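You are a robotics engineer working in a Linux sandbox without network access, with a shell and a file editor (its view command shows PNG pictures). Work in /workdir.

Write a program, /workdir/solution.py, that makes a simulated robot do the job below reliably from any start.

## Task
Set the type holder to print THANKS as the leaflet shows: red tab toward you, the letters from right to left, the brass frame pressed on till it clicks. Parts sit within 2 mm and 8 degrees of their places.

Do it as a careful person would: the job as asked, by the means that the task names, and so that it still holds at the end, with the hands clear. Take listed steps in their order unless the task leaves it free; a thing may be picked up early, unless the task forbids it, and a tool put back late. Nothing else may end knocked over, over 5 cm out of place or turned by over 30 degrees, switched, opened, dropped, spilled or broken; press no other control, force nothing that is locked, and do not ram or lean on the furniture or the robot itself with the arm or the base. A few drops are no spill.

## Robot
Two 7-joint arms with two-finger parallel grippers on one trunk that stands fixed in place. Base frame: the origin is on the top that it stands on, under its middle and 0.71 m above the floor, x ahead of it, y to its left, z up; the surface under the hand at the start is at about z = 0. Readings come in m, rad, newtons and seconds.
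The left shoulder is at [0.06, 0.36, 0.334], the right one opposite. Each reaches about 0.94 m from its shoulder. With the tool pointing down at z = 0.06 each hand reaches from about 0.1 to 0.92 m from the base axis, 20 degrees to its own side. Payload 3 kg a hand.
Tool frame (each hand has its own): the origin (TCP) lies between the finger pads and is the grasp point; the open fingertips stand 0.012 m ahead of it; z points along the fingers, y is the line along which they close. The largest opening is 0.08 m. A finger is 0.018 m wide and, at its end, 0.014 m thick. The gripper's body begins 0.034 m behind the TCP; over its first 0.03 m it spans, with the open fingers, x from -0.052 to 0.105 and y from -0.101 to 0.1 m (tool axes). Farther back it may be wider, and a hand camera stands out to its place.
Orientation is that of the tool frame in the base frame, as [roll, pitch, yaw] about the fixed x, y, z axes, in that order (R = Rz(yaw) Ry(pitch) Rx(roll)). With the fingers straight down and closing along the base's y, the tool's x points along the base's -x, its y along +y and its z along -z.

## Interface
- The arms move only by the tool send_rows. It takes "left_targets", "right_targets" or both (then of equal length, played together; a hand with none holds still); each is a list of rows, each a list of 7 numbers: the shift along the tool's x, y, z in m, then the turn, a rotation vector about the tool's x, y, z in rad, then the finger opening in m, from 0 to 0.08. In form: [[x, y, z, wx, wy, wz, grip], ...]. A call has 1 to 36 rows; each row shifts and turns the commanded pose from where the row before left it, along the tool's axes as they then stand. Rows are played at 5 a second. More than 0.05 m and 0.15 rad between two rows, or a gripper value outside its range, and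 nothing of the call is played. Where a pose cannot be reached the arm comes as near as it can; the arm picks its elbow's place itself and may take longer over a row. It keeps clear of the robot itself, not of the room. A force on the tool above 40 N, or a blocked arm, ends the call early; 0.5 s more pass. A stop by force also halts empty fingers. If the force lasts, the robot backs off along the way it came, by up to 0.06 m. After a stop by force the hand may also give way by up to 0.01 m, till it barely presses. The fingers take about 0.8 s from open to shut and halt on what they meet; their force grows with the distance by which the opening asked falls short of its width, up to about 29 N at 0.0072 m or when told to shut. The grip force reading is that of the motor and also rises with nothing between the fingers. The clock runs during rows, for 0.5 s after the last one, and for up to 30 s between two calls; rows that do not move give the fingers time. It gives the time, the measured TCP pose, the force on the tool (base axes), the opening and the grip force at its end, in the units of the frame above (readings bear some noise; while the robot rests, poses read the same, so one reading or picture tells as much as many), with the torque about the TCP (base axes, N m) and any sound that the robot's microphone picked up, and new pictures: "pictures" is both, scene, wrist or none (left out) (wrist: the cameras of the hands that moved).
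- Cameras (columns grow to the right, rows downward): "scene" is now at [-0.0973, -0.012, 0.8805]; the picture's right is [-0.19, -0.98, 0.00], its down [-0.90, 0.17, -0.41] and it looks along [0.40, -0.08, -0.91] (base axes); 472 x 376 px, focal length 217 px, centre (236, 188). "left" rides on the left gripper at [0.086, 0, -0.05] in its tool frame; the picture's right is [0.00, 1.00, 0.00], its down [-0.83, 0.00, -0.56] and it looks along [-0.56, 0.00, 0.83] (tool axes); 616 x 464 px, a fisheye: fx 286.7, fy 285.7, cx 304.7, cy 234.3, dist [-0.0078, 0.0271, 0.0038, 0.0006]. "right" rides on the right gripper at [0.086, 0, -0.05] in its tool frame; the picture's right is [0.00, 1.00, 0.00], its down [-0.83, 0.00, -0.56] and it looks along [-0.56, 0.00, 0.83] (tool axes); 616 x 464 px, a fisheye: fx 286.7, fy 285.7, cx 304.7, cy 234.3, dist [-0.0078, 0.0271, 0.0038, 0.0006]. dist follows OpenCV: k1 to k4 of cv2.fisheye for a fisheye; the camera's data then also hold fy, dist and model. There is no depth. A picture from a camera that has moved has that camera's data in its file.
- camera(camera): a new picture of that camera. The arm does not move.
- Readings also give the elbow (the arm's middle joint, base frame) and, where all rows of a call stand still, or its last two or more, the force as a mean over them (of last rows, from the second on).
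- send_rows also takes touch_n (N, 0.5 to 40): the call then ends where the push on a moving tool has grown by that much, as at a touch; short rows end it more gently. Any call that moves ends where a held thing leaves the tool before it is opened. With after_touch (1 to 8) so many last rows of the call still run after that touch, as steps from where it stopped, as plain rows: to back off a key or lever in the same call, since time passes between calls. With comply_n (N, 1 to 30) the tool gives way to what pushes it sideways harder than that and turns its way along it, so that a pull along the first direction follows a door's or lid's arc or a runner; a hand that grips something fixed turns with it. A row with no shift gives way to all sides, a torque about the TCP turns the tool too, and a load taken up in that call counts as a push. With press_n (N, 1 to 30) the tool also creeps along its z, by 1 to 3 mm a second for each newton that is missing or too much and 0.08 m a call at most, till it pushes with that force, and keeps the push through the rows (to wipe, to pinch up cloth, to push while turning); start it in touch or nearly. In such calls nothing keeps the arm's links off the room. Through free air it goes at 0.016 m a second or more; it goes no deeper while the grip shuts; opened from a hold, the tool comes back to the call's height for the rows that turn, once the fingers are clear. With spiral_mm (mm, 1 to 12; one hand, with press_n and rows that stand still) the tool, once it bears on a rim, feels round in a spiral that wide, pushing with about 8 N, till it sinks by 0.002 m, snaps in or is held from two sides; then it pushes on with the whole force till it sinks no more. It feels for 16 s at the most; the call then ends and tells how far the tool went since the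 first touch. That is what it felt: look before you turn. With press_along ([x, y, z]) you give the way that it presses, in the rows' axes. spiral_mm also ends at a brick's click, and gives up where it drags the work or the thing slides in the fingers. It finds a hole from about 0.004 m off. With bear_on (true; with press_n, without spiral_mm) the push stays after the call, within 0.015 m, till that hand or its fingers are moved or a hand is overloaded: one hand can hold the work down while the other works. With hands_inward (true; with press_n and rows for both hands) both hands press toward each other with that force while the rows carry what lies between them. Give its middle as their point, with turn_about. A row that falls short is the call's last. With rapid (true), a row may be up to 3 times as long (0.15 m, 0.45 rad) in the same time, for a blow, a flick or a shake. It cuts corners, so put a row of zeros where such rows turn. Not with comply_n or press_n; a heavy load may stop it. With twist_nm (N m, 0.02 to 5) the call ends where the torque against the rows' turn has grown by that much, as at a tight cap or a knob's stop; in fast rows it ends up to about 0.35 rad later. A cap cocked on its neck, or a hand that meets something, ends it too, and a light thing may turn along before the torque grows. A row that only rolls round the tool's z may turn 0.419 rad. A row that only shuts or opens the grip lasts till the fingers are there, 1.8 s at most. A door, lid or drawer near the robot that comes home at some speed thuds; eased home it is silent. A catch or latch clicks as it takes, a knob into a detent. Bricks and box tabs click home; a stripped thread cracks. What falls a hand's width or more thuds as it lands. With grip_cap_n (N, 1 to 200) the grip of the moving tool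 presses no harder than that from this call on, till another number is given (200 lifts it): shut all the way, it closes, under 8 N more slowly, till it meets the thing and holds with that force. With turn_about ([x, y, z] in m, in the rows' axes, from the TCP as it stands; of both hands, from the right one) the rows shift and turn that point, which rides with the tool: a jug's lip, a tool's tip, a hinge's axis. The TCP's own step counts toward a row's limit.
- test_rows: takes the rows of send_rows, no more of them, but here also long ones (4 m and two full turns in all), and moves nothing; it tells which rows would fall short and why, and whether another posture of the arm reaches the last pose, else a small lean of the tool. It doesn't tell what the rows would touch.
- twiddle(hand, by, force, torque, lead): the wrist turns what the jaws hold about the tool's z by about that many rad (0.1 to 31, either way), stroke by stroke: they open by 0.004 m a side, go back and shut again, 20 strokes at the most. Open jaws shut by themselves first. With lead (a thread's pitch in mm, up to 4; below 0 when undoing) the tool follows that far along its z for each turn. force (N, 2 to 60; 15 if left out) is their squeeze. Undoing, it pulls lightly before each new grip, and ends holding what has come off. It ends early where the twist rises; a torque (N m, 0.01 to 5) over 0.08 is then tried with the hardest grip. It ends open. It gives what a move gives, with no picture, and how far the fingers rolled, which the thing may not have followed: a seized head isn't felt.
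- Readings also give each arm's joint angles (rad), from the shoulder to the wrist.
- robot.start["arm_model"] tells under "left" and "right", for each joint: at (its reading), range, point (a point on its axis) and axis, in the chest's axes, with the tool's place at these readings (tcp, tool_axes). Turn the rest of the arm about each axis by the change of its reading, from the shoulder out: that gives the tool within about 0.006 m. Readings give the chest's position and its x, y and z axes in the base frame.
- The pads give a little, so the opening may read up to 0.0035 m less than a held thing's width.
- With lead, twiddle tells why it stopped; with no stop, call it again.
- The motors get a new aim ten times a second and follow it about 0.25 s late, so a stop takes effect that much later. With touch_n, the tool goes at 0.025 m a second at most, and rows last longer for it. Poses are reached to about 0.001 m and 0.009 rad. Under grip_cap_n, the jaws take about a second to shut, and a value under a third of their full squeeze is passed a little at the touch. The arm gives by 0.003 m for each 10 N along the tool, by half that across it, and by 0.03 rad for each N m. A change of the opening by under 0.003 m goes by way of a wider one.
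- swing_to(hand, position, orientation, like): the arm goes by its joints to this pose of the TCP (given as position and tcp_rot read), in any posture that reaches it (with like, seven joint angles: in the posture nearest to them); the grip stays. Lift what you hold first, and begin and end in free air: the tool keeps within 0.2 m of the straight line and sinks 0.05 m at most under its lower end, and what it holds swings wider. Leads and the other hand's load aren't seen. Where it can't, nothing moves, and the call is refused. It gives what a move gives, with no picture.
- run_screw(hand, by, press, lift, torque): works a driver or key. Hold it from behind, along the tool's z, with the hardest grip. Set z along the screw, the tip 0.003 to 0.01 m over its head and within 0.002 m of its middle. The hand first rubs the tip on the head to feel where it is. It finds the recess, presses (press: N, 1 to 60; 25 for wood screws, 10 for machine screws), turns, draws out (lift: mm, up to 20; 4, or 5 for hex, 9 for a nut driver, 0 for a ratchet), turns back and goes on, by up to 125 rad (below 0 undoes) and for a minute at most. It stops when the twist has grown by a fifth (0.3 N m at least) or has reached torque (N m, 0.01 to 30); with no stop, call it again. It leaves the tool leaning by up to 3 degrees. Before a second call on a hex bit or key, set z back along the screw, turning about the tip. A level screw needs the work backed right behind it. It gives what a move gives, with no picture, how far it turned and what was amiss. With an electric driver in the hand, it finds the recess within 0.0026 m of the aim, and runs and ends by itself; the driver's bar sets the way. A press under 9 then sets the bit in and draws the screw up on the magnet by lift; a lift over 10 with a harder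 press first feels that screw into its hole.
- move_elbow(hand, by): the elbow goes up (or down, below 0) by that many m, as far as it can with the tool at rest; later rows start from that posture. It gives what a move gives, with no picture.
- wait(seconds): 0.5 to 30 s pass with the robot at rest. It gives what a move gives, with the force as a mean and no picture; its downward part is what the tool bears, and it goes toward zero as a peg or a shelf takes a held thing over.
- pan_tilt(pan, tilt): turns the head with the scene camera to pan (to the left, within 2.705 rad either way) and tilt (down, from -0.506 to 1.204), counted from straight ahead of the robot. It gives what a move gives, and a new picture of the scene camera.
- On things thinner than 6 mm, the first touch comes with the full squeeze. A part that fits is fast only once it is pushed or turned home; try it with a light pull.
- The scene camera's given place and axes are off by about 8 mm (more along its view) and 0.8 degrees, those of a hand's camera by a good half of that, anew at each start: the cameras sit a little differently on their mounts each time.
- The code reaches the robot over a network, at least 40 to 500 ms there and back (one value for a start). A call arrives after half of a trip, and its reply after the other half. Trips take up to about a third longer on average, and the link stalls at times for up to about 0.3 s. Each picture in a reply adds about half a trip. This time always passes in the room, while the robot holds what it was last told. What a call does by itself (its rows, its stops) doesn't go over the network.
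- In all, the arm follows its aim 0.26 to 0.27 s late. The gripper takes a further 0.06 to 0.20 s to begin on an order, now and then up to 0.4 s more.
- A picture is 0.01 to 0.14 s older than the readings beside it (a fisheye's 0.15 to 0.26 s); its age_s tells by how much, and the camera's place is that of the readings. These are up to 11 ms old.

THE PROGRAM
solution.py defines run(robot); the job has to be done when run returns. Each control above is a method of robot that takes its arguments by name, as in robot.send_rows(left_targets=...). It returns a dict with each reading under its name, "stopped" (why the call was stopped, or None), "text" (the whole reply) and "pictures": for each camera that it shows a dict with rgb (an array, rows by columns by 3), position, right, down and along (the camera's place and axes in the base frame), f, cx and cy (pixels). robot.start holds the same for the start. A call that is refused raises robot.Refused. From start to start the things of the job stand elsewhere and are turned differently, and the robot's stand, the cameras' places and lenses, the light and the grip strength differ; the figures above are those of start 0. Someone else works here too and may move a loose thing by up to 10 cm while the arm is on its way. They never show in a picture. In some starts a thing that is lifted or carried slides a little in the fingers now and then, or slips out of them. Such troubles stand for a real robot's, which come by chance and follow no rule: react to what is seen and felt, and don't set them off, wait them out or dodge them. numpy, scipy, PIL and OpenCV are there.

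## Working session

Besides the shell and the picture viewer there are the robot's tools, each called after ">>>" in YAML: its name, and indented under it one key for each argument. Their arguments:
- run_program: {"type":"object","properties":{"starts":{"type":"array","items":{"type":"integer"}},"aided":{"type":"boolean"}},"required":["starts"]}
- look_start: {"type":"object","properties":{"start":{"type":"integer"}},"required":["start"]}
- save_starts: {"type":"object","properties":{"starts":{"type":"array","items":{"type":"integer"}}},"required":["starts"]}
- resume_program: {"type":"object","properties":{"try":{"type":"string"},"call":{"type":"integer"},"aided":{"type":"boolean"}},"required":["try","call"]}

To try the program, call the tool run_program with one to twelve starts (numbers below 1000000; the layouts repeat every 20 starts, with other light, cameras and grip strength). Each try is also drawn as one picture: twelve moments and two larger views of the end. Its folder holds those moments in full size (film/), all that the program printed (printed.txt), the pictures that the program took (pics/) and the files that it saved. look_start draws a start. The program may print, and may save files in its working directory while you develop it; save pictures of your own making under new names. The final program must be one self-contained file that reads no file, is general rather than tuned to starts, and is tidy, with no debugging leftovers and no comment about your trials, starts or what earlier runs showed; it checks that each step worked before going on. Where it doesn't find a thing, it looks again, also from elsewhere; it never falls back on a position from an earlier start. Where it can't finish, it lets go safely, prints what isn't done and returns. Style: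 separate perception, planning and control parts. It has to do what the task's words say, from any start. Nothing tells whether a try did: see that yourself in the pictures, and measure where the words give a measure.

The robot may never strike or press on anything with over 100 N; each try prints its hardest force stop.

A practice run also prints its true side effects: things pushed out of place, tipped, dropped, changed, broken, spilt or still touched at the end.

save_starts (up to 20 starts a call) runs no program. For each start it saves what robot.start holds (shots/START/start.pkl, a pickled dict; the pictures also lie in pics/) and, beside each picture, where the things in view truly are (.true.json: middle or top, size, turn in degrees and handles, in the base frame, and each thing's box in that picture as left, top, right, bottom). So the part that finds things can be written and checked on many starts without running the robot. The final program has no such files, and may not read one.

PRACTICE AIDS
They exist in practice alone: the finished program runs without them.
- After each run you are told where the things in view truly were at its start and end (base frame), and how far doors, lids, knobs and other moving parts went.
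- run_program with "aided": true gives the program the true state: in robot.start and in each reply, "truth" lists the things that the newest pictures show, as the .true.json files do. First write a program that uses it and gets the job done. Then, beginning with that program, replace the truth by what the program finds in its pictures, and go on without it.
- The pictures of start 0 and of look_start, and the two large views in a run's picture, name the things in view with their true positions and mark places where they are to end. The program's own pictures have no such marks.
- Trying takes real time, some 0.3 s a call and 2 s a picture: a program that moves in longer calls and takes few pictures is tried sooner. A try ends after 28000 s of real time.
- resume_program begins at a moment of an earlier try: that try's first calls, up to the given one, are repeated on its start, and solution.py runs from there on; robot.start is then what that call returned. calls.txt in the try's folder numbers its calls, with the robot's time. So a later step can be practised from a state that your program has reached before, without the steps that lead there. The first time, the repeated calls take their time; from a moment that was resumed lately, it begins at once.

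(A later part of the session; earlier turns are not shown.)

```bash
cd /workdir && cat src/c_views.py src/d_fitting.py
```

```text
# =============================================================================
# Perception: pictures
# =============================================================================
def ramp(values, zero, one):
    return np.clip((values - zero) / (one - zero), 0, 1)


def sample(image, pixels, how=cv2.INTER_LINEAR):
    """The image's values at an array of pixels of any shape; zero outside of it."""
    flat = np.asarray(pixels, np.float32).reshape(-1, 2)
    rows = np.pad(flat, ((0, 256 - len(flat) % 256), (0, 0))).reshape(-1, 256, 2)
    values = cv2.remap(image, rows, None, how).reshape(-1, *image.shape[2:])
    return values[:len(flat)].reshape(pixels.shape[:-1] + image.shape[2:])


def camera_pose(picture):
    left, _, right = np.linalg.svd(np.c_[picture["right"], picture["down"], picture["along"]])
    return pose(picture["position"], left @ right)


RED, WOOD, BRASS, DARK = range(4)


def colour_cues(rgb):
    """How red, wooden, brassy and dark grey each pixel is against the table's grey."""
    logs = np.log(cv2.GaussianBlur(rgb.astype(np.float32), (0, 0), 0.6) + 4)
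    tones = np.dstack([logs[..., 0] - logs[..., 1], logs[..., 1] - logs[..., 2], logs[..., 1]])
    bright = tones[::4, ::4].reshape(-1, 3)
    bright = bright[bright[:, 2] > np.percentile(bright[:, 2], 35)]
    grey = np.array([0.0, 0.02, 0.0])
    for radius in (0.2, 0.14, 0.08):
        near = np.hypot(*(bright - grey)[:, :2].T) < radius
        grey = np.median(bright[near], 0) if near.any() else grey
    red, yellow, light = np.moveaxis(tones - grey.astype(np.float32), 2, 0)
    brass = ramp(yellow, 0.45, 0.62) * ramp(red, 0.55, 0.42)
    return np.dstack([
        ramp(red - 0.7 * np.maximum(yellow, 0), 0.1, 0.7),
        ramp(red, 0.04, 0.15) * ramp(yellow, 0.08, 0.22) * ramp(red, 0.55, 0.4) * (1 - brass),
        brass,
        ramp(light, -0.2, -0.5) * ramp(np.hypot(red, yellow), 0.25, 0.12)])


class Lens:
    """A hand's fisheye camera; mount is its pose in the tool's frame."""

    def __init__(self, picture, tool):
        self.focal = np.array([picture["f"], picture["fy"]])
        self.centre = np.array([picture["cx"], picture["cy"]])
        self.distortion = np.array(picture["dist"], float)
        self.size = picture["rgb"].shape[1::-1]
        self.given_mount = self.mount = inverse(tool) @ camera_pose(picture)
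        self.calibrated = False

    def project(self, points):
        radius = np.hypot(points[..., 0], points[..., 1]) + 1e-12
        angle = np.arctan2(radius, points[..., 2])
        bent = angle * np.polyval([*self.distortion[::-1], 1], angle ** 2)
        return points[..., :2] * (bent / radius)[..., None] * self.focal + self.centre

    def derivative(self, points):
        """How each point's pixel moves with the point: n x 3 x 2."""
        step = 0.01 * MM
        moved = self.project(points[:, None] + step * np.eye(3))
        return (moved - self.project(points)[:, None]) / step

    def open_part(self, gap):
        """The pixels that show the room and not the gripper or the lens's rim."""
        coarse = 4
        columns, rows = (np.arange(0, length, coarse) + (coarse - 1) / 2 for length in self.size)
        bent = (np.dstack(np.meshgrid(columns, rows)) - self.centre) / self.focal
        angles = np.linspace(0, np.pi / 2, 90)
        table = angles * np.polyval([*self.distortion[::-1], 1], angles ** 2)
        angle = np.interp(np.linalg.norm(bent, axis=2), table, angles)
        rays = np.dstack([unit(bent) * np.sin(angle)[..., None], np.cos(angle)]).reshape(-1, 3)
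        padding = (1.5 if self.calibrated else 4) * MM * np.array([[-1], [1]])
        solids = np.vstack([finger_solids(gap), HAND_SOLIDS[:2]]) + padding
        hidden = hidden_by(solids, transform(self.mount, rays), self.mount[:3, 3])
        shown = ~hidden.reshape(angle.shape) & (angle < 63 * DEG)
        shown = cv2.resize(shown.astype(np.float32), self.size, interpolation=cv2.INTER_NEAREST)
        return cv2.erode(shown, np.ones((7, 7)), borderValue=0)


class View:
    """A picture from a hand's camera, with the tool's pose as it was taken."""

    def __init__(self, lens, rgb, tool, gap):
        self.lens, self.tool, self.gap = lens, tool, gap
        self.rgb = rgb.astype(np.float32)
        self.cues = colour_cues(rgb)
        self.update()

    def update(self):
        """To be called when the lens's mount has been corrected."""
        self.shown = self.lens.open_part(self.gap)

    @property
    def camera(self):
        return self.tool @ self.lens.mount

    @property
    def eye(self):
        return self.camera[:3, 3]

    def project(self, points):
        return self.lens.project(transform(inverse(self.camera), points))

    def sees(self, points, others=()):
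        seen = sample(self.shown, self.project(points)) > 0.5
        for other in others:
            seen &= ~other.hides(points, self.eye)
        return seen

    def pixels_of(self, grid, height):
        """The pixel of each cell of a level grid."""
        return grid.refine(self.project(grid.knots(height)))


class Grid:
    """Square cells on a level plane; rows run along x and columns along y."""

    KNOT = 7

    def __init__(self, middle, half_size, cell):
        self.cell = cell
        self.shape = tuple(2 * np.round(np.broadcast_to(half_size, 2) / cell).astype(int) + 1)
        self.origin = np.array(middle[:2]) - (np.array(self.shape) - 1) / 2 * cell

    def index(self, points):
        return np.round((points[..., :2] - self.origin) / self.cell).astype(int)

    def place(self, index, height=0.0):
        level = self.origin + np.asarray(index) * self.cell
        return np.concatenate([level, np.zeros_like(level[..., :1]) + height], -1)

    def cells(self, height=0.0):
        return self.place(np.moveaxis(np.indices(self.shape), 0, -1), height)

    def highest(self, points):
        """The height of the highest of the points in each cell."""
        heights, index = np.zeros(self.shape, np.float32), self.index(points)
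        inside = self.holds(index)
        np.maximum.at(heights, tuple(index[inside].T), points[inside, 2])
        return heights

    def read(self, layer, points):
        index = np.clip(self.index(points), 0, np.array(self.shape) - 1)
        return layer[index[..., 0], index[..., 1]]

    def grown(self, layer, radius):
        size = 2 * int(round(radius / self.cell)) + 1
        shape = cv2.MORPH_RECT if size <= 3 else cv2.MORPH_ELLIPSE
        return cv2.dilate(layer, cv2.getStructuringElement(shape, (size, size)))

    def holds(self, index):
        return ((index >= 0) & (index < self.shape)).all(-1)

    def knots(self, height):
        counts = np.array(self.shape) // self.KNOT + 2
        return self.place(np.moveaxis(np.indices(counts), 0, -1) * self.KNOT, height)

    def refine(self, at_knots):
        """Values at the knots, interpolated for every cell."""
        fine = cv2.resize(at_knots.astype(np.float32), None, fx=self.KNOT, fy=self.KNOT)
        skip = self.KNOT // 2
        return np.ascontiguousarray(fine[skip:skip + self.shape[0], skip:skip + self.shape[1]])


def mean_cues(views, grid, height):
    """The colour cues on a level plane, as a mean over the views that show it."""
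    total, count = 0, 0
    for view in views:
        pixels = view.pixels_of(grid, height)
        shown = sample(view.shown, pixels)[..., None]
        total, count = total + shown * sample(view.cues, pixels), count + shown
    return total / np.maximum(count, 1)


# =============================================================================
# Perception: fitting a model's edges to pictures
# =============================================================================
EDGE_CONTRAST = 0.035
PIXEL_NOISE = 1.5


def spread(level, height, tilt, yaw):
    """How far off a pose may be, in mm and degrees along the base's axes."""
    return np.r_[np.array([level, level, height]) * MM, np.array([tilt, tilt, yaw]) * DEG]


LOOSE, RESTING = spread(10, 10, 20, 20), spread(10, 0.1, 0.05, 10)


def moved(thing_pose, step):
    """The pose shifted along and turned about the base's axes, about its own origin."""
    return placed(turn(*step[3:]) @ thing_pose, thing_pose[:3, 3] + step[:3])


def visible_edges(thing, view, others=()):
    """The edges that the view shows, in the thing's own frame."""
    edges = thing.shape.edges
    edges = edges[~thing.hides(transform(thing.pose, edges.points), view.eye)]
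    eye = transform(inverse(thing.pose), view.eye)
    if thing.shape is BLOCK and thing.letter and unit(eye - LETTER_LEVEL * UP)[2] > 0.45:
        # The outline of a raised letter is its foot on the near side, its top on the far.
        raised = LETTER_EDGES[thing.letter]
        lift = -MM * np.tanh(8 * raised.outward @ unit(eye))
        edges += Edges(raised.points + lift[:, None] * UP, raised.along, raised.outward)
    return edges[view.sees(transform(thing.pose, edges.points), others)]


def edge_offsets(view, pixels, normals, reach, darker):
    """How far along its normal the picture's edge lies from each pixel, and its contrast."""
    steps = np.arange(-reach - 1, reach + 1.01, 0.5)
    line = pixels[:, None] + steps[:, None] * normals[:, None]
    aside = 1.2 * (normals[:, ::-1] * (1, -1))[:, None]
    profile = sum(sample(view.rgb, line + k * aside, cv2.INTER_CUBIC) for k in (-1, 0, 1)) / 3
    change = profile[:, 2:] - profile[:, :-2]
    strength = np.linalg.norm(change, axis=2) * ~(darker[:, None] & (change.sum(2) > 0))
    steps, rows = steps[1:-1], np.arange(len(pixels))
    peaks = (strength[:, 1:-1] >= strength[:, :-2]) & (strength[:, 1:-1] >= strength[:, 2:])
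    favoured = strength[:, 1:-1] * peaks * np.exp(-(steps[1:-1] / reach) ** 2)
    best = favoured.argmax(1) + 1
    before, peak, after = (strength[rows, best + k] for k in (-1, 0, 1))
    fraction = 0.5 * (before - after) / np.minimum(before - 2 * peak + after, -1e-6)
    brightness = np.linalg.norm(profile[rows, best + 1], axis=1) + 40
    return steps[best] + 0.5 * np.clip(fraction, -0.5, 0.5), peak * favoured.any(1) / brightness


class Matches:
    """Where a view shows the edges of a thing, searched near where they should be."""

    def __init__(self, thing, view, reach, others=()):
        edges = visible_edges(thing, view, others)
        seen_from = inverse(view.camera) @ thing.pose
        points = transform(seen_from, edges.points)
        rates = view.lens.derivative(points)
        along, outward = (np.einsum("ni,nij->nj", way @ seen_from[:3, :3].T, rates)
                          for way in (edges.along, edges.outward * (1, 1, 0)))
        normals = unit(along[:, ::-1] * (1, -1))
        self.normals = np.where((normals * outward).sum(1, keepdims=True) < 0, -normals, normals)
        self.view, self.points = view, edges.points
        self.offsets = self.contrast = np.zeros(len(points))
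        pixels = view.lens.project(points)
        pocket_rim = (np.abs(edges.points[:, :2]) < (75 * MM, 20 * MM)).all(1)
        darker = pocket_rim & (thing.shape is HOLDER)
        for other in others if darker.any() else ():
            darker &= other.gap_to(transform(thing.pose, edges.points)) > 2 * MM
        if len(points):
            self.offsets, self.contrast = edge_offsets(view, pixels, self.normals, reach, darker)
        self.targets = pixels + self.offsets[:, None] * self.normals

    def equations(self, thing_pose, tolerance):
        """Weighted misses in pixels, and their rates with the thing's and the camera's pose."""
        camera = self.view.camera
        world = transform(thing_pose, self.points)
        local = transform(inverse(camera), world)
        misses = ((self.targets - self.view.lens.project(local)) * self.normals).sum(1)
        rate = np.einsum("nij,nj->ni", self.view.lens.derivative(local), self.normals)
        world_rate = rate @ camera[:3, :3].T
        rates = np.c_[world_rate, np.cross(world - thing_pose[:3, 3], world_rate),
                      -rate, -np.cross(local, rate)]
        trust = ramp(self.contrast, 0.5 * EDGE_CONTRAST, 3 * EDGE_CONTRAST)
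        weights = np.sqrt(trust / (1 + (misses / tolerance) ** 2)) / PIXEL_NOISE
        return misses * weights, rates * weights[:, None]


def solve(thing_pose, matches, tolerance, anchor, prior, lens=None):
    """The pose that best meets the matches; with a lens, its mount is corrected too."""
    for _ in range(3):
        misses, rates = zip(*(match.equations(thing_pose, tolerance) for match in matches))
        misses, rates = np.concatenate(misses), np.vstack(rates)
        back = np.r_[anchor[:3, 3] - thing_pose[:3, 3],
                     Rotation.from_matrix(anchor[:3, :3] @ thing_pose[:3, :3].T).as_rotvec()]
        holds = prior if prior.ndim == 2 else np.diag(1 / prior)
        if lens:
            back = np.r_[back, offset(lens.mount, lens.given_mount)]
            holds = block_diag(holds, np.diag(1 / spread(5, 6, 0.7, 0.7)))
        step = np.linalg.lstsq(np.vstack([rates[:, :len(back)], holds]),
                               np.r_[misses, holds @ back], rcond=None)[0]
        thing_pose = moved(thing_pose, step[:6])
        if lens:
            lens.mount = lens.mount @ nudge(step[6:])
    return thing_pose


def fit(thing, views, prior=LOOSE, others=(), reaches=(4, 3, 2, 2), anchor=None):
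    """The thing, moved till its edges lie on those in the pictures."""
    anchor = thing.pose if anchor is None else anchor
    for reach in reaches:
        matches = [Matches(thing, view, reach, others) for view in views]
        thing = thing.at(solve(thing.pose, matches, reach / 4, anchor, prior))
    return thing


def agreement(thing, views, others=()):
    """The share of the thing's edges that the pictures show where they should be."""
    matches = [Matches(thing, view, 2, others) for view in views]
    hits = np.concatenate([ramp(match.contrast, 0.5 * EDGE_CONTRAST, 1.5 * EDGE_CONTRAST)
                           * ramp(np.abs(match.offsets), 1.5, 0.6) for match in matches])
    return hits.sum() / max(len(hits), 40)
```

```bash
cd /workdir && cat src/e_search.py src/f_stereo.py src/g_blocks.py
```

```text
# =============================================================================
# Perception: searching for things
# =============================================================================
# Level regions (x, y in mm) of each large thing: the cue that they should show, its weight,
# the outer box and the inner box that is left out.
COLOUR_PATTERNS = {
    "holder": [(DARK, 1.0, (156, 44), (140, 24)), (DARK, -0.6, (190, 78), (170, 58)),
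               (RED, 0.7, (28, (-35, -25)), None)],
    "frame": [(BRASS, 1.0, (164, 52), (140, 23)), (BRASS, -0.5, (130, 14), None),
              (BRASS, -1.0, (196, 84), (176, 64))],
    "board": [(WOOD, 1.0, (256, 286), (200, 230)), (WOOD, -1.0, (300, 330), (266, 296))],
}


def match_colours(shape, cues, grid, height, count=1):
    """The level poses at which the cues look most like the shape."""
    reach = np.linalg.norm(shape.corners[:, :2], axis=1).max() + 30 * MM
    cells = Grid((0, 0), reach, grid.cell).cells()

    def inside(points, sizes):
        solid = box(*sizes, 1)
        return ((points >= solid[0]) & (points <= solid[1])).all(-1)

    best, best_yaw = np.full(grid.shape, -np.inf), np.zeros(grid.shape)
    for yaw in np.arange(0, 360 if shape is HOLDER else 180, 4) * DEG:
        points, kernels = transform(turn(z=-yaw), cells), {}
        for cue, weight, outer, inner in COLOUR_PATTERNS[shape.name]:
            region = inside(points, outer) & ~(inside(points, inner) if inner else np.False_)
            kernels[cue] = kernels.get(cue, 0) + weight * region / region.sum()
        score = sum(cv2.filter2D(cues[..., cue], -1, kernel, borderType=cv2.BORDER_CONSTANT)
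                    for cue, kernel in kernels.items())
        best_yaw, best = np.where(score > best, yaw, best_yaw), np.maximum(score, best)
    peaks = np.argwhere((best == ndimage.maximum_filter(best, int(0.08 / grid.cell))) & (best > 0.3))
    peaks = sorted(map(tuple, peaks), key=lambda peak: -best[peak])[:count]
    return [pose(grid.place(peak, height)) @ turn(z=best_yaw[peak]) for peak in peaks]


def edge_field(image):
    """Each cell's edge as a complex number: strength up to 1, and twice its direction."""
    image = cv2.GaussianBlur(image, (0, 0), 0.7)
    change = (cv2.Sobel(image, -1, 1, 0) * 1j + cv2.Sobel(image, -1, 0, 1)) / 8
    squared = (change ** 2).sum(2) / (np.linalg.norm(image, axis=2) + 40) ** 2
    return -squared / (np.abs(squared) + EDGE_CONTRAST ** 2)


class Patch:
    """What a view shows round a point, laid on the level plane through that point."""

    def __init__(self, view, centre, radius, span, cell):
        self.eye, self.centre = view.eye, centre
        self.lean = (centre - self.eye)[:2] / (self.eye[2] - centre[2])
        self.steps = int(np.ceil(span / cell))
        self.grid = Grid(centre, radius * (1 + np.abs(self.lean)) + span + 4 * cell, cell)
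        pixels = view.pixels_of(self.grid, centre[2])
        shown, cues = sample(view.shown, pixels), sample(view.cues, pixels)
        edges = edge_field(sample(view.rgb, pixels, cv2.INTER_CUBIC))
        layers = np.stack([edges, cues[..., WOOD] + cues[..., BRASS] - 1, cues[..., RED]]) * shown
        self.windows = sliding_window_view(layers.astype(np.complex64),
                                           (2 * self.steps + 1,) * 2, axis=(1, 2))

    def lay(self, points):
        rays = points - self.eye
        return (self.eye + rays * (self.centre[2] - self.eye[2]) / rays[:, 2:])[:, :2]

    def gather(self, layer, points, weights):
        index = np.clip(self.grid.index(self.lay(points)) - self.steps,
                        0, np.array(self.windows.shape[1:3]) - 1)
        return np.tensordot(weights.astype(np.complex64), self.windows[layer, index[:, 0], index[:, 1]], 1).real

    def scores(self, thing):
        """How well the thing meets the patch, for each level shift."""
        edges = thing.shape.edges
        points = transform(thing.pose, edges.points)
        seen = ~thing.hides(points, self.eye)
        points, along = points[seen], edges.along[seen] @ thing.pose[:3, :3].T
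        run = (self.lay(points + MM * along) - self.lay(points)) @ (1, 1j)
        score = self.gather(0, points, np.conj(run ** 2) / (np.abs(run) + 1e-9)) / np.abs(run).sum()
        if thing.shape is BLOCK:
            for layer, weight, spots in ((1, 0.6, WOOD_SPOTS), (2, 0.5, LETTER_SPOTS)):
                points = transform(thing.pose, spots)
                points = points[~thing.hides(points, self.eye)]
                score += self.gather(layer, points, np.full(len(points), weight / len(spots)))
        return score


def sweep(shape, turns, centre, views, span, lifts=(0,), cell=1.25 * MM):
    """The best place near centre for each of the turns: (score, thing), best first."""
    radius = np.linalg.norm(shape.corners, axis=1).max()
    slack = np.abs(lifts).max()
    patches = [Patch(view, centre, radius, span + slack, cell) for view in views]
    steps = int(span / cell)
    starts = [[np.clip(np.round(lift * patch.lean / cell).astype(int) + patch.steps - steps,
                       0, 2 * (patch.steps - steps)) for patch in patches] for lift in lifts]
    results = []
    for turned in turns:
        thing = Thing(shape, placed(turned, centre))
        maps = [patch.scores(thing) for patch in patches]
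        total = np.array([sum(scores[i:i + 2 * steps + 1, j:j + 2 * steps + 1]
                              for scores, (i, j) in zip(maps, row)) for row in starts])
        total[np.add(lifts, thing.bottom) < -3 * MM] = -np.inf
        level, i, j = np.unravel_index(total.argmax(), total.shape)
        step = shift((i - steps) * cell, (j - steps) * cell, lifts[level])
        results.append((total[level, i, j] / len(views), thing.at(step @ thing.pose)))
    return sorted(results, key=lambda result: -result[0])


def snap(thing, views, span=12 * MM, yaws=(0,), lifts=(0,)):
    """The thing at the place nearby where its edges are met best."""
    turns = [turn(z=yaw * DEG) @ thing.pose for yaw in yaws]
    return thing.at(sweep(thing.shape, turns, thing.position, views, span, lifts)[0][1].pose)


def showing(thing, views, share=0.6):
    points = transform(thing.pose, thing.shape.edges.points)
    return [view for view in views if view.sees(points).mean() > share]


def calibrate(lens, holder, views, others=()):
    """Correct the camera's mount from views of the holder; gives the holder's true pose."""
    usable = showing(holder, views, 0.4)
    holder = snap(holder, usable, yaws=range(-4, 5, 2))
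    guesses = [snap(holder, [view]) for view in usable]
    anchor, prior = holder.pose, LOOSE
    for stage, reach in enumerate((3, 4, 3, 2, 2, 2, 2)):
        matches = [Matches(guess, view, reach, others) for guess, view in zip(guesses, usable)]
        holder = holder.at(solve(holder.pose, matches, reach / 4 if stage else 10, anchor, prior, lens))
        guesses = [holder] * len(usable)
        on_board = raised(holder.pose, BOARD_HEIGHT + HOLDER_HEIGHT - holder.position[2])
        if stage == 3 and distance(on_board, holder.pose) < 3 * MM and tilt_of(holder.pose) < DEG:
            anchor, prior = on_board, spread(10, 0.05, 20, 20)
    lens.calibrated = True
    for view in views:
        view.update()
    return holder


def find_large(shape, views, grid, height):
    """The holder, the frame or the board, found anywhere on the grid."""
    found = []
    for guess in match_colours(shape, mean_cues(views, grid, height), grid, height, 2):
        thing = Thing(shape, guess)
        usable = showing(thing, views, 0.3)
        if usable:
            lifts = (0,) if shape is BOARD else np.arange(-15, 16, 3) * MM
            thing = snap(thing, usable, 8 * MM, range(-4, 5, 2), lifts)
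            prior = RESTING if shape is BOARD else LOOSE
            thing = fit(thing, usable, prior, reaches=(5, 5, 4, 3, 2, 2))
            found.append((agreement(thing, usable), thing))
    score, thing = max(found, key=lambda pair: pair[0], default=(0, None))
    return thing if score > 0.4 else None


# =============================================================================
# Perception: heights from several views
# =============================================================================
def fine_detail(view):
    """The picture's brightness without its soft shadows, and where it is shown."""
    light = np.log(view.rgb @ np.float32([0.25, 0.35, 0.4]) + 30)
    detail = cv2.GaussianBlur(light, (0, 0), 0.6) - cv2.GaussianBlur(light, (0, 0), 2.5)
    return np.dstack([detail, cv2.erode(view.shown, np.ones((5, 5)))])


def shared_edges(views, details, grid, height):
    """For each cell of a level plane, how well the views agree on an edge there."""
    total = energy = count = 0
    for view, detail in zip(views, details):
        light, shown = cv2.split(sample(detail, view.pixels_of(grid, height)))
        slope = np.stack([cv2.Sobel(light, -1, 1, 0), cv2.Sobel(light, -1, 0, 1)]) / 8
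        slope *= shown / (cv2.magnitude(*slope) + 0.02)
        total, energy, count = total + slope, energy + (slope ** 2).sum(0), count + shown
    shared = ((total ** 2).sum(0) - energy) / np.maximum(count * (count - 1), 1)
    shared, energy = (cv2.GaussianBlur(layer, (0, 0), 1.2)
                      for layer in (shared, energy / np.maximum(count, 1)))
    return shared / (energy + 0.06) - 1.2 / np.maximum(count, 1) ** 1.5


def edge_points(views, grid, heights):
    """Points in the room at which the views agree on an edge, and their colour cues."""
    details = [fine_detail(view) for view in views]
    scores = np.array([shared_edges(views, details, grid, height) for height in heights])
    peaks = (scores > 0.4) & (scores == ndimage.maximum_filter1d(scores, 5, axis=0))
    level, *index = np.nonzero(peaks)
    beside = np.max([scores[(np.clip(level + k, 0, len(heights) - 1), *index)] for k in (-3, 3)], 0)
    points, scores = grid.place(np.transpose(index), heights[level][:, None]), scores[peaks]

    # A pixel shows one point only: keep those that are the best along most of their rays.
    wins = votes = cues = 0
    for view in views:
        pixels = view.project(points)
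        seen = sample(view.shown, pixels) > 0.5
        columns, rows = np.clip(np.round(pixels).astype(int), 0, np.array(view.lens.size) - 1).T
        best = np.zeros(view.shown.shape, np.float32)
        np.maximum.at(best, (rows, columns), scores)
        best = cv2.dilate(best, np.ones((3, 3)))
        wins, votes = wins + seen * (scores > best[rows, columns] - 0.12), votes + seen
        cues = cues + seen[:, None] * view.cues[rows, columns]
    kept = (wins > 0.55 * votes) & (scores > beside + 0.2)
    return points[kept], cues[kept] / votes[kept, None]


# =============================================================================
# Perception: letter blocks
# =============================================================================
def turns_of(tilts, ways, yaw_step, yaw_range=360):
    """Turns of a block: tipped by each tilt about each level way of its own, then yawed."""
    return [turn(z=yaw * DEG) @ turn(*(tilt * DEG * np.array([np.cos(way * DEG), np.sin(way * DEG)])))
            for tilt in tilts for way in ways for yaw in range(0, yaw_range, yaw_step)]


UPRIGHT_TURNS = turns_of([0], [0], 10, 180)
RESTING_TURNS = (UPRIGHT_TURNS + turns_of([90], [90], 10) + turns_of([103], [0], 10)
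                 + turns_of([180], [0], 10, 180) + turns_of([30], [0, 45, 90, 135], 20))
OTHER_TURNS = turns_of([45, 65, 90, 120, 150], [0, 45, 90, 135], 20)
SMALL_TURNS = [turn(*(np.array(angles) * DEG)) for angles in itertools.product((-9, 0, 9), repeat=3)]
FACE = Grid((0, 0), 9 * MM, 0.75 * MM).cells(LETTER_LEVEL)
FACE_PRINTS = {(letter, quarter): np.rot90(ramp(gap_to_strokes(letter, FACE), 1.2 * MM, -0.6 * MM), quarter)
               for letter in STROKES for quarter in range(4)}


def read_letter(block, views, others=()):
    """The block with its letter, turned to suit it, and how sure that is (None if unseen)."""
    points = transform(block.pose, FACE)
    total = weights = 0
    for view in views:
        eye = transform(inverse(block.pose), view.eye) - LETTER_LEVEL * UP
        if unit(eye)[2] > 0.4:
            seen = view.sees(points.reshape(-1, 3), others).reshape(FACE.shape[:2])
            weight = seen * (unit(eye)[2] ** 3 / (eye @ eye))
            total = total + weight * sample(view.cues[..., RED].copy(), view.project(points))
            weights = weights + weight
    if np.mean(weights > 0) < 0.8:
        return block, None
    red = (total / (weights + 1e-9))[weights > 0]
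    scores = {key: unit(red - red.mean()) @ unit(face[weights > 0] - face[weights > 0].mean())
              for key, face in FACE_PRINTS.items()}
    letter, quarter = max(scores, key=scores.get)
    score = scores[letter, quarter] * ramp(red.std(), 0.05, 0.15)
    if score < 0.65:
        return Thing(BLOCK, block.pose), score
    return Thing(BLOCK, block.pose @ turn(z=quarter * np.pi / 2), letter), score


def block_score(block, views, others=()):
    """How well edges and colours of the pictures bear the block out, up to 1."""
    points = transform(block.pose, WOOD_SPOTS)
    cues = np.vstack([sample(view.cues, view.project(points[view.sees(points, [block, *others])]))
                      for view in views])
    wooden = np.minimum(cues[:, WOOD] + cues[:, BRASS], 1).sum() / max(len(cues), 1)
    return agreement(block, views, others) * ramp(wooden, 0.3, 0.9)


def refine_block(block, views, others=(), prior=LOOSE):
    """(score, block) with the edges fitted and the letter read where it shows."""
    block = fit(block, views, prior, others, (3, 2, 2))
    block, sureness = read_letter(block, views, others)
    block = fit(block, views, prior, others, (3, 2, 2))
    block, sureness = read_letter(block, views, others)
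    factor = 0.9 if sureness is None else 0.6 + 0.4 * ramp(sureness, 0.3, 0.85)
    return block_score(block, views, others) * factor, block


def nearest_views(point, views, count):
    around = point + corners(box(24, 24, 20))
    usable = [view for view in views if view.sees(around).mean() > 0.8]
    return sorted(usable, key=lambda view: np.linalg.norm(view.eye - point))[:count]


def find_block(near, views, others=(), span=12 * MM):
    """(score, block) for the block that best explains the pictures near a point."""
    views = nearest_views(near, views, 6)
    best = (0, None)
    if len(views) < 2:
        return best
    lifts = np.arange(-12, 12.1, 2.5) * MM
    for turns, count, enough in ((UPRIGHT_TURNS, 1, 0.6), (RESTING_TURNS, 5, 0.6), (OTHER_TURNS, 4, 0)):
        tried = []
        for _, guess in sweep(BLOCK, turns, near, views, span, lifts):
            if len(tried) < count and all(turn_between(guess, other) > 25 * DEG for other in tried):
                tried.append(guess)
        for guess in tried:
            closer = [small @ guess.pose for small in SMALL_TURNS]
            guess = sweep(BLOCK, closer, guess.position, views, 3 * MM, lifts[3:-3])[0][1]
            best = max(best, refine_block(guess, views, others), key=lambda pair: pair[0])
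        if best[0] > enough and (turns is not UPRIGHT_TURNS or best[1].letter):
            break
    return best


def turn_between(first, second):
    """The angle between two things that look the same after a half turn."""
    return min(np.linalg.norm(offset(first.pose, second.pose @ turn(z=half))[3:]) for half in (0, np.pi))


def block_seeds(points, cues, views, grid, taken):
    """Places that may hold a block, likeliest first: raised warm edges, or wood off the board.

    taken holds the heights of what is known already.
    """
    warm = (cues[:, RED] + cues[:, WOOD] > 0.35) & (points[:, 2] > 15 * MM) & (points[:, 2] < 70 * MM)
    top = grid.highest(points[warm])
    wood = (mean_cues(views, grid, 12 * MM)[..., WOOD] > 0.7) & (grid.grown(taken, 4 * MM) == 0)
    raised, heights, wood = (cv2.GaussianBlur(layer.astype(np.float32), (0, 0), 7 * MM / grid.cell)
                             for layer in (top > 0, top, wood))
    strength = raised + 0.5 * wood
    peaks = (strength == ndimage.maximum_filter(strength, int(16 * MM / grid.cell))) & (strength > 0.06)
    level = np.where(raised > 0.03, heights / (raised + 1e-9) - 10 * MM, 0)
    order = sorted(map(tuple, np.argwhere(peaks)), key=lambda peak: -strength[peak])
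    return [grid.place(peak, max(level[peak], 13 * MM)) for peak in order]
```

```bash
cd /workdir && cat src/h_scene.py src/hh_tracking.py src/i_reach.py
```

```text
# =============================================================================
# Perception: the whole scene
# =============================================================================
LEAFLET_WIDTH, LEAFLET_HEIGHT = 0.43, 0.28
LEAST_CLUTTER = 10 * MM


class Trouble(Exception):
    """A step did not go as planned; the scene has to be looked at afresh."""


@dataclass
class Scene:
    """What stands where. A thing that a hand holds is listed where it was taken from."""

    grid: Grid
    clutter: np.ndarray
    board: Thing
    holder: Thing
    frame: Thing
    blocks: list = field(default_factory=list)
    filled: set = field(default_factory=set)

    @property
    def seated(self):
        return [Thing(BLOCK, self.holder.pose @ pocket(index), WORD[index]) for index in self.filled]

    def things(self, *without):
        loose = [thing for thing in (self.board, self.holder, self.frame, *self.blocks) if thing not in without]
        return loose + (self.seated if self.holder in loose else [])

    def near(self, thing, *without):
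        """The other things that may hide a part of it."""
        return [other for other in self.things(thing, self.board, *without)
                if other.gap_to(thing.position[None])[0] < 0.12]

    def replace(self, old, new):
        self.blocks = [new if block is old else block for block in self.blocks]
        self.holder, self.frame = (new if thing is old else thing for thing in (self.holder, self.frame))


def seat_error(thing, seat, half_turn):
    """The largest distance of a corner from where it is when the thing is seated."""
    turns = (0, np.pi) if half_turn else (0,)
    here = transform(thing.pose, thing.shape.corners)
    return min(np.linalg.norm(transform(seat @ turn(z=angle), thing.shape.corners) - here, axis=1).max()
               for angle in turns)


def is_seated(block, holder, index):
    return (block.letter == WORD[index] and
            seat_error(block, holder.pose @ pocket(index), block.letter in HALF_TURN_LETTERS) < 2.5 * MM)


def frame_is_on(frame, holder):
    seat = holder.pose @ FRAME_SEAT
    heights = transform(inverse(seat) @ frame.pose, FRAME.corners)[:, 2] - FRAME.corners[:, 2]
    return seat_error(frame, seat, True) < 5 * MM and heights.max() < 2 * MM


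def levelled(thing):
    """The thing without a tilt that is only noise."""
    if tilt_of(thing.pose) > 2 * DEG:
        return thing
    return thing.at(pose(thing.position) @ turn(z=yaw_of(thing.pose)))


def stood_level(block, views, others):
    """A block that is seen nearly upright, set level on the table or the board if that fits."""
    floor = BOARD_HEIGHT * (block.position[2] > POCKET_DEPTH + BOARD_HEIGHT / 2)
    level = block.at(pose([*block.position[:2], floor + POCKET_DEPTH]) @ turn(z=yaw_of(block.pose)))
    if tilt_of(block.pose) > 10 * DEG or distance(level.pose, block.pose) > 3 * MM:
        return block
    views = nearest_views(block.position, views, 6)
    level = fit(level, views, RESTING, others, (3, 2, 2))
    return level if agreement(level, views, others) > 0.8 * agreement(block, views, others) else block


def leaflet_heights(points, grid, board):
    """The heights of the leaning leaflet, from the plane that most high points lie on."""
    heights = np.zeros(grid.shape, np.float32)
    points = points[(points[:, 2] > 20 * MM) & (board.gap_to(points * (1, 1, 0)) > 30 * MM)]
    best = np.zeros(0, bool)
    for picks in np.random.default_rng(0).integers(len(points) or 1, size=(300 * (len(points) > 0), 3)):
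        normal = unit(np.cross(*(points[picks[1:]] - points[picks[0]])))
        if 0.1 < abs(normal[2]) < 0.8:
            best = max(best, np.abs((points - points[picks[0]]) @ normal) < 2.5 * MM, key=np.sum)
    if best.sum() < 600:
        return heights
    middle = points[best].mean(0)
    normal = np.linalg.svd(points[best] - middle, full_matrices=False)[2][2]
    along = unit(np.cross(normal, UP))
    along *= np.sign((middle - board.position) @ along)
    near_end = np.percentile((points[best] - middle) @ along, 0.5) - 25 * MM
    cells = grid.cells() - middle
    beside = (cells @ along > near_end) & (cells @ along < near_end + LEAFLET_WIDTH + 0.03)
    return np.clip(10 * MM - cells @ normal / normal[2], 0, LEAFLET_HEIGHT).astype(np.float32) * beside


def unexplained(points, things):
    """Whether each point lies apart from all of the things."""
    apart = np.ones(len(points), bool)
    for thing in things:
        apart &= thing.gap_to(points) > 4.5 * MM
    return apart


def clutter_heights(points, grid):
    """A height map from stray edge points; what stands high is taken to widen downward."""
    company = cKDTree(points).query_ball_point(points, 5 * MM, return_length=True)
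    points = points[company >= np.where(points[:, 2] > 20 * MM, 22, 8)]
    heights = grid.highest(np.c_[points[:, :2], np.maximum(points[:, 2] + MM, LEAST_CLUTTER)])
    cone = np.where(heights > 40 * MM, heights, 0)
    for _ in range(int(0.05 / grid.cell)):
        cone = np.maximum(cone, grid.grown(cone, grid.cell) - 2.2 * grid.cell)
    return np.maximum(heights, cone)


def is_plausible(block, others):
    """It neither floats nor sinks into something else."""
    skin = block.skin
    solid = [other for other in others if other.shape is not HOLDER or tilt_of(block.pose) > 20 * DEG]
    sunk = any(np.mean(other.gap_to(skin) == 0) > 0.25 for other in solid)
    borne = block.bottom < 15 * MM or any(other.gap_to(skin).min() < 3 * MM for other in others)
    return borne and not sunk and block.bottom > -4 * MM


def pocket_block(holder, index, views, others):
    """The block that stands in a pocket, if one does."""
    guess = Thing(BLOCK, holder.pose @ pocket(index))
    views = nearest_views(transform(guess.pose, LETTER_LEVEL * UP), views, 4)
    block, _ = read_letter(guess, views, others)
    if block.letter is None:
        return None
    return fit(block, views, spread(2, 3, 3, 3), others, (3, 2, 2))


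def read_scene(views, grid, board):
    """Everything on the table, from views all over it."""
    coarse = Grid(grid.cells().mean((0, 1)), np.array(grid.shape) * grid.cell / 2, 3 * MM)
    frame = find_large(FRAME, views, coarse, 27 * MM)
    holder = find_large(HOLDER, views, coarse, 34 * MM)
    if frame and frame.bottom > 16 * MM and not (holder and distance(holder.pose, frame.pose) > 0.03):
        holder = holder_under(frame, views)
    if not (frame and holder):
        raise Trouble("the holder or the frame is not to be seen")
    scene = Scene(grid, None, board, levelled(holder), frame)
    for index in range(len(WORD)):
        block = pocket_block(scene.holder, index, views, scene.things(board))
        if block and is_seated(block, scene.holder, index):
            scene.filled.add(index)

    points, cues = edge_points(views, grid, np.r_[-6:54:2, 54:130:3] * MM)
    leaflet = leaflet_heights(points, grid, board)
    stray = (grid.read(grid.grown(leaflet, 6 * MM), points) == 0) & unexplained(points, scene.things())
    taken = np.maximum(leaflet, grid.highest(np.vstack([thing.skin for thing in scene.things()])))
    for seed in block_seeds(points[stray], cues[stray], views, grid, taken)[:16]:
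        if board.gap_to(seed[None])[0] < 0.2 and all(block.gap_to(seed[None])[0] > 6 * MM
                                                     for block in scene.blocks):
            score, block = find_block(seed, views, scene.things(board))
            if score > 0.42 and is_plausible(block, scene.things()):
                scene.blocks.append(stood_level(block, views, scene.things(board)))
    points = points[stray & unexplained(points, scene.blocks) & (points[:, 2] > -3 * MM)]
    scene.clutter = np.maximum(leaflet, clutter_heights(points, grid))
    return scene


def holder_under(frame, views):
    """The holder that the frame lies on, told by its red tab."""
    guesses = [Thing(HOLDER, levelled(frame).pose @ inverse(FRAME_SEAT) @ turn(z=angle)) for angle in (0, np.pi)]
    tab = surface_points(box(20, (-32, -29), (-16, -16)), 2 * MM)

    def redness(holder):
        return sum(sample(view.cues, view.project(transform(holder.pose, tab)))[:, RED].mean() for view in views)

    holder = max(guesses, key=redness)
    holder.pose[2, 3] = HOLDER_HEIGHT + BOARD_HEIGHT * (frame.bottom > 20 * MM)
    return holder


# =============================================================================
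# Perception: following a known thing in a single close view
# =============================================================================
NEARLY_RESTING = spread(4, 0.25, 2, 6)
LEAST_SCORE = {BLOCK: 0.35, HOLDER: 0.55, FRAME: 0.45}


def score_of(thing, view, others):
    return (block_score if thing.shape is BLOCK else agreement)(thing, [view], others)


def find_again(thing, view, others, span=5 * MM, yaws=(0,)):
    """The thing as the view shows it near where it should be; Trouble if it is not there."""
    prior = RESTING if tilt_of(thing.pose) < DEG else NEARLY_RESTING
    guesses = [thing, snap(thing, [view], span, yaws)]
    found = [fit(guess, [view], prior, others, (5, 4, 3, 2, 2)) for guess in guesses]
    scores = [score_of(each, view, others) for each in found]
    if max(scores) < LEAST_SCORE[thing.shape]:
        raise Trouble(f"the {thing.shape.name} is not where it was")
    return found[int(scores[1] > scores[0] + 0.05)]


def find_held(held, view):
    """How a thing lies between the fingers, in the tool's frame; it may have slid down or turned."""
    level_axes = turn(z=yaw_of(view.tool @ FINGERS_DOWN))[:3, :3]
    play = np.r_[np.array([0.5, 0.4, 2.5]) * MM, np.array([0.3, 5, 0.3]) * DEG]
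    prior = block_diag(level_axes.T, level_axes.T) / play[:, None]
    found = []
    for drop, angle in itertools.product((0, 3, 6), (0, -8, 8)):
        guess = held.at(raised(view.tool @ turn(y=angle * DEG) @ held.pose, -drop * MM))
        guess = fit(guess, [view], prior, reaches=(6, 4, 3, 2))
        found.append((agreement(guess, [view]) - 0.004 * drop - 0.002 * abs(angle), guess))
    score, best = max(found, key=lambda pair: pair[0])
    if score < 0.3:
        raise Trouble(f"the {held.shape.name} is not seen between the fingers")
    return best.at(inverse(view.tool) @ best.pose)


# =============================================================================
# Planning: where an arm can go
# =============================================================================
class Reach:
    """A rough model of an arm's reach, for ranking poses and for turning the right way round."""

    WRIST_BACK, WRIST_ASIDE = 0.207, 0.088

    def __init__(self, start, side):
        chest = pose(start["chest position"], np.transpose(start["chest axes"]))
        self.shoulder = transform(chest, start["arm_model"][side]["point"][1])
        self.outward = 1 if side == "left" else -1

    def easy_yaw(self, tool):
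        """The hand's yaw at this place with the last joint in the middle of its range."""
        way = tool[..., :3, 3] - self.shoulder
        return np.arctan2(way[..., 1], way[..., 0]) - self.outward * 45 * DEG

    def yaw(self, tool):
        easy = self.easy_yaw(tool)
        return easy + wrap(yaw_of(tool @ FINGERS_DOWN) - easy)

    def strain(self, tool):
        """0 for an easy pose, 1 at the end of the arm's reach."""
        along = tool[..., :3, 2]
        back = tool[..., :3, 3] - self.WRIST_BACK * along
        inward = (self.shoulder - back) * (1, 1, 0)
        aside = unit(inward - along * (inward * along).sum(-1, keepdims=True))
        span = np.linalg.norm(back + self.WRIST_ASIDE * aside - self.shoulder, axis=-1)
        twist = np.abs(self.yaw(tool) - self.easy_yaw(tool)) / DEG
        return np.max([0 * span, (0.3 - span) / 0.08, (span - 0.62) / 0.08, (twist - 115) / 40], 0)

    def cost(self, tool):
        strain = self.strain(tool)
        return np.where(strain < 1.15, 1.5 * strain ** 2, np.inf)

    def stages(self, start, end, step, angle):
        """Poses on the straight way to the end, the last one included."""
        yaws = np.array([self.yaw(start), self.yaw(end)])
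        tilts = np.array([offset(turn(z=yaw), tool @ FINGERS_DOWN)[3:] for yaw, tool in zip(yaws, (start, end))])
        turning = np.hypot(yaws[1] - yaws[0], np.linalg.norm(tilts[1] - tilts[0]))
        count = int(np.ceil(max(distance(start, end) / step, turning / angle, 1)))
        shares = [np.array([1 - share, share]) for share in np.arange(1, count + 1) / count]
        return [pose(share @ (start[:3, 3], end[:3, 3])) @ turn(z=share @ yaws)
                @ turn(*share @ tilts) @ FINGERS_DOWN for share in shares]

    def parking(self):
        return tool_pose((self.shoulder[0] + 0.34, self.shoulder[1] + self.outward * 0.12, 0.42))


def camera_at(lens_mount, eye, yaw, pitch):
    """The tool pose that puts the camera at the eye."""
    tool = tool_pose((0, 0, 0), yaw, pitch)
    return placed(tool, eye - transform(tool, lens_mount[:3, 3]))


def aimed_at(lens_mount, target, yaw, pitch, away):
    """The tool pose from which the camera looks straight at the target."""
    along = (tool_pose((0, 0, 0), yaw, pitch) @ lens_mount)[:3, 2]
    return camera_at(lens_mount, target - away * along, yaw, pitch)
```

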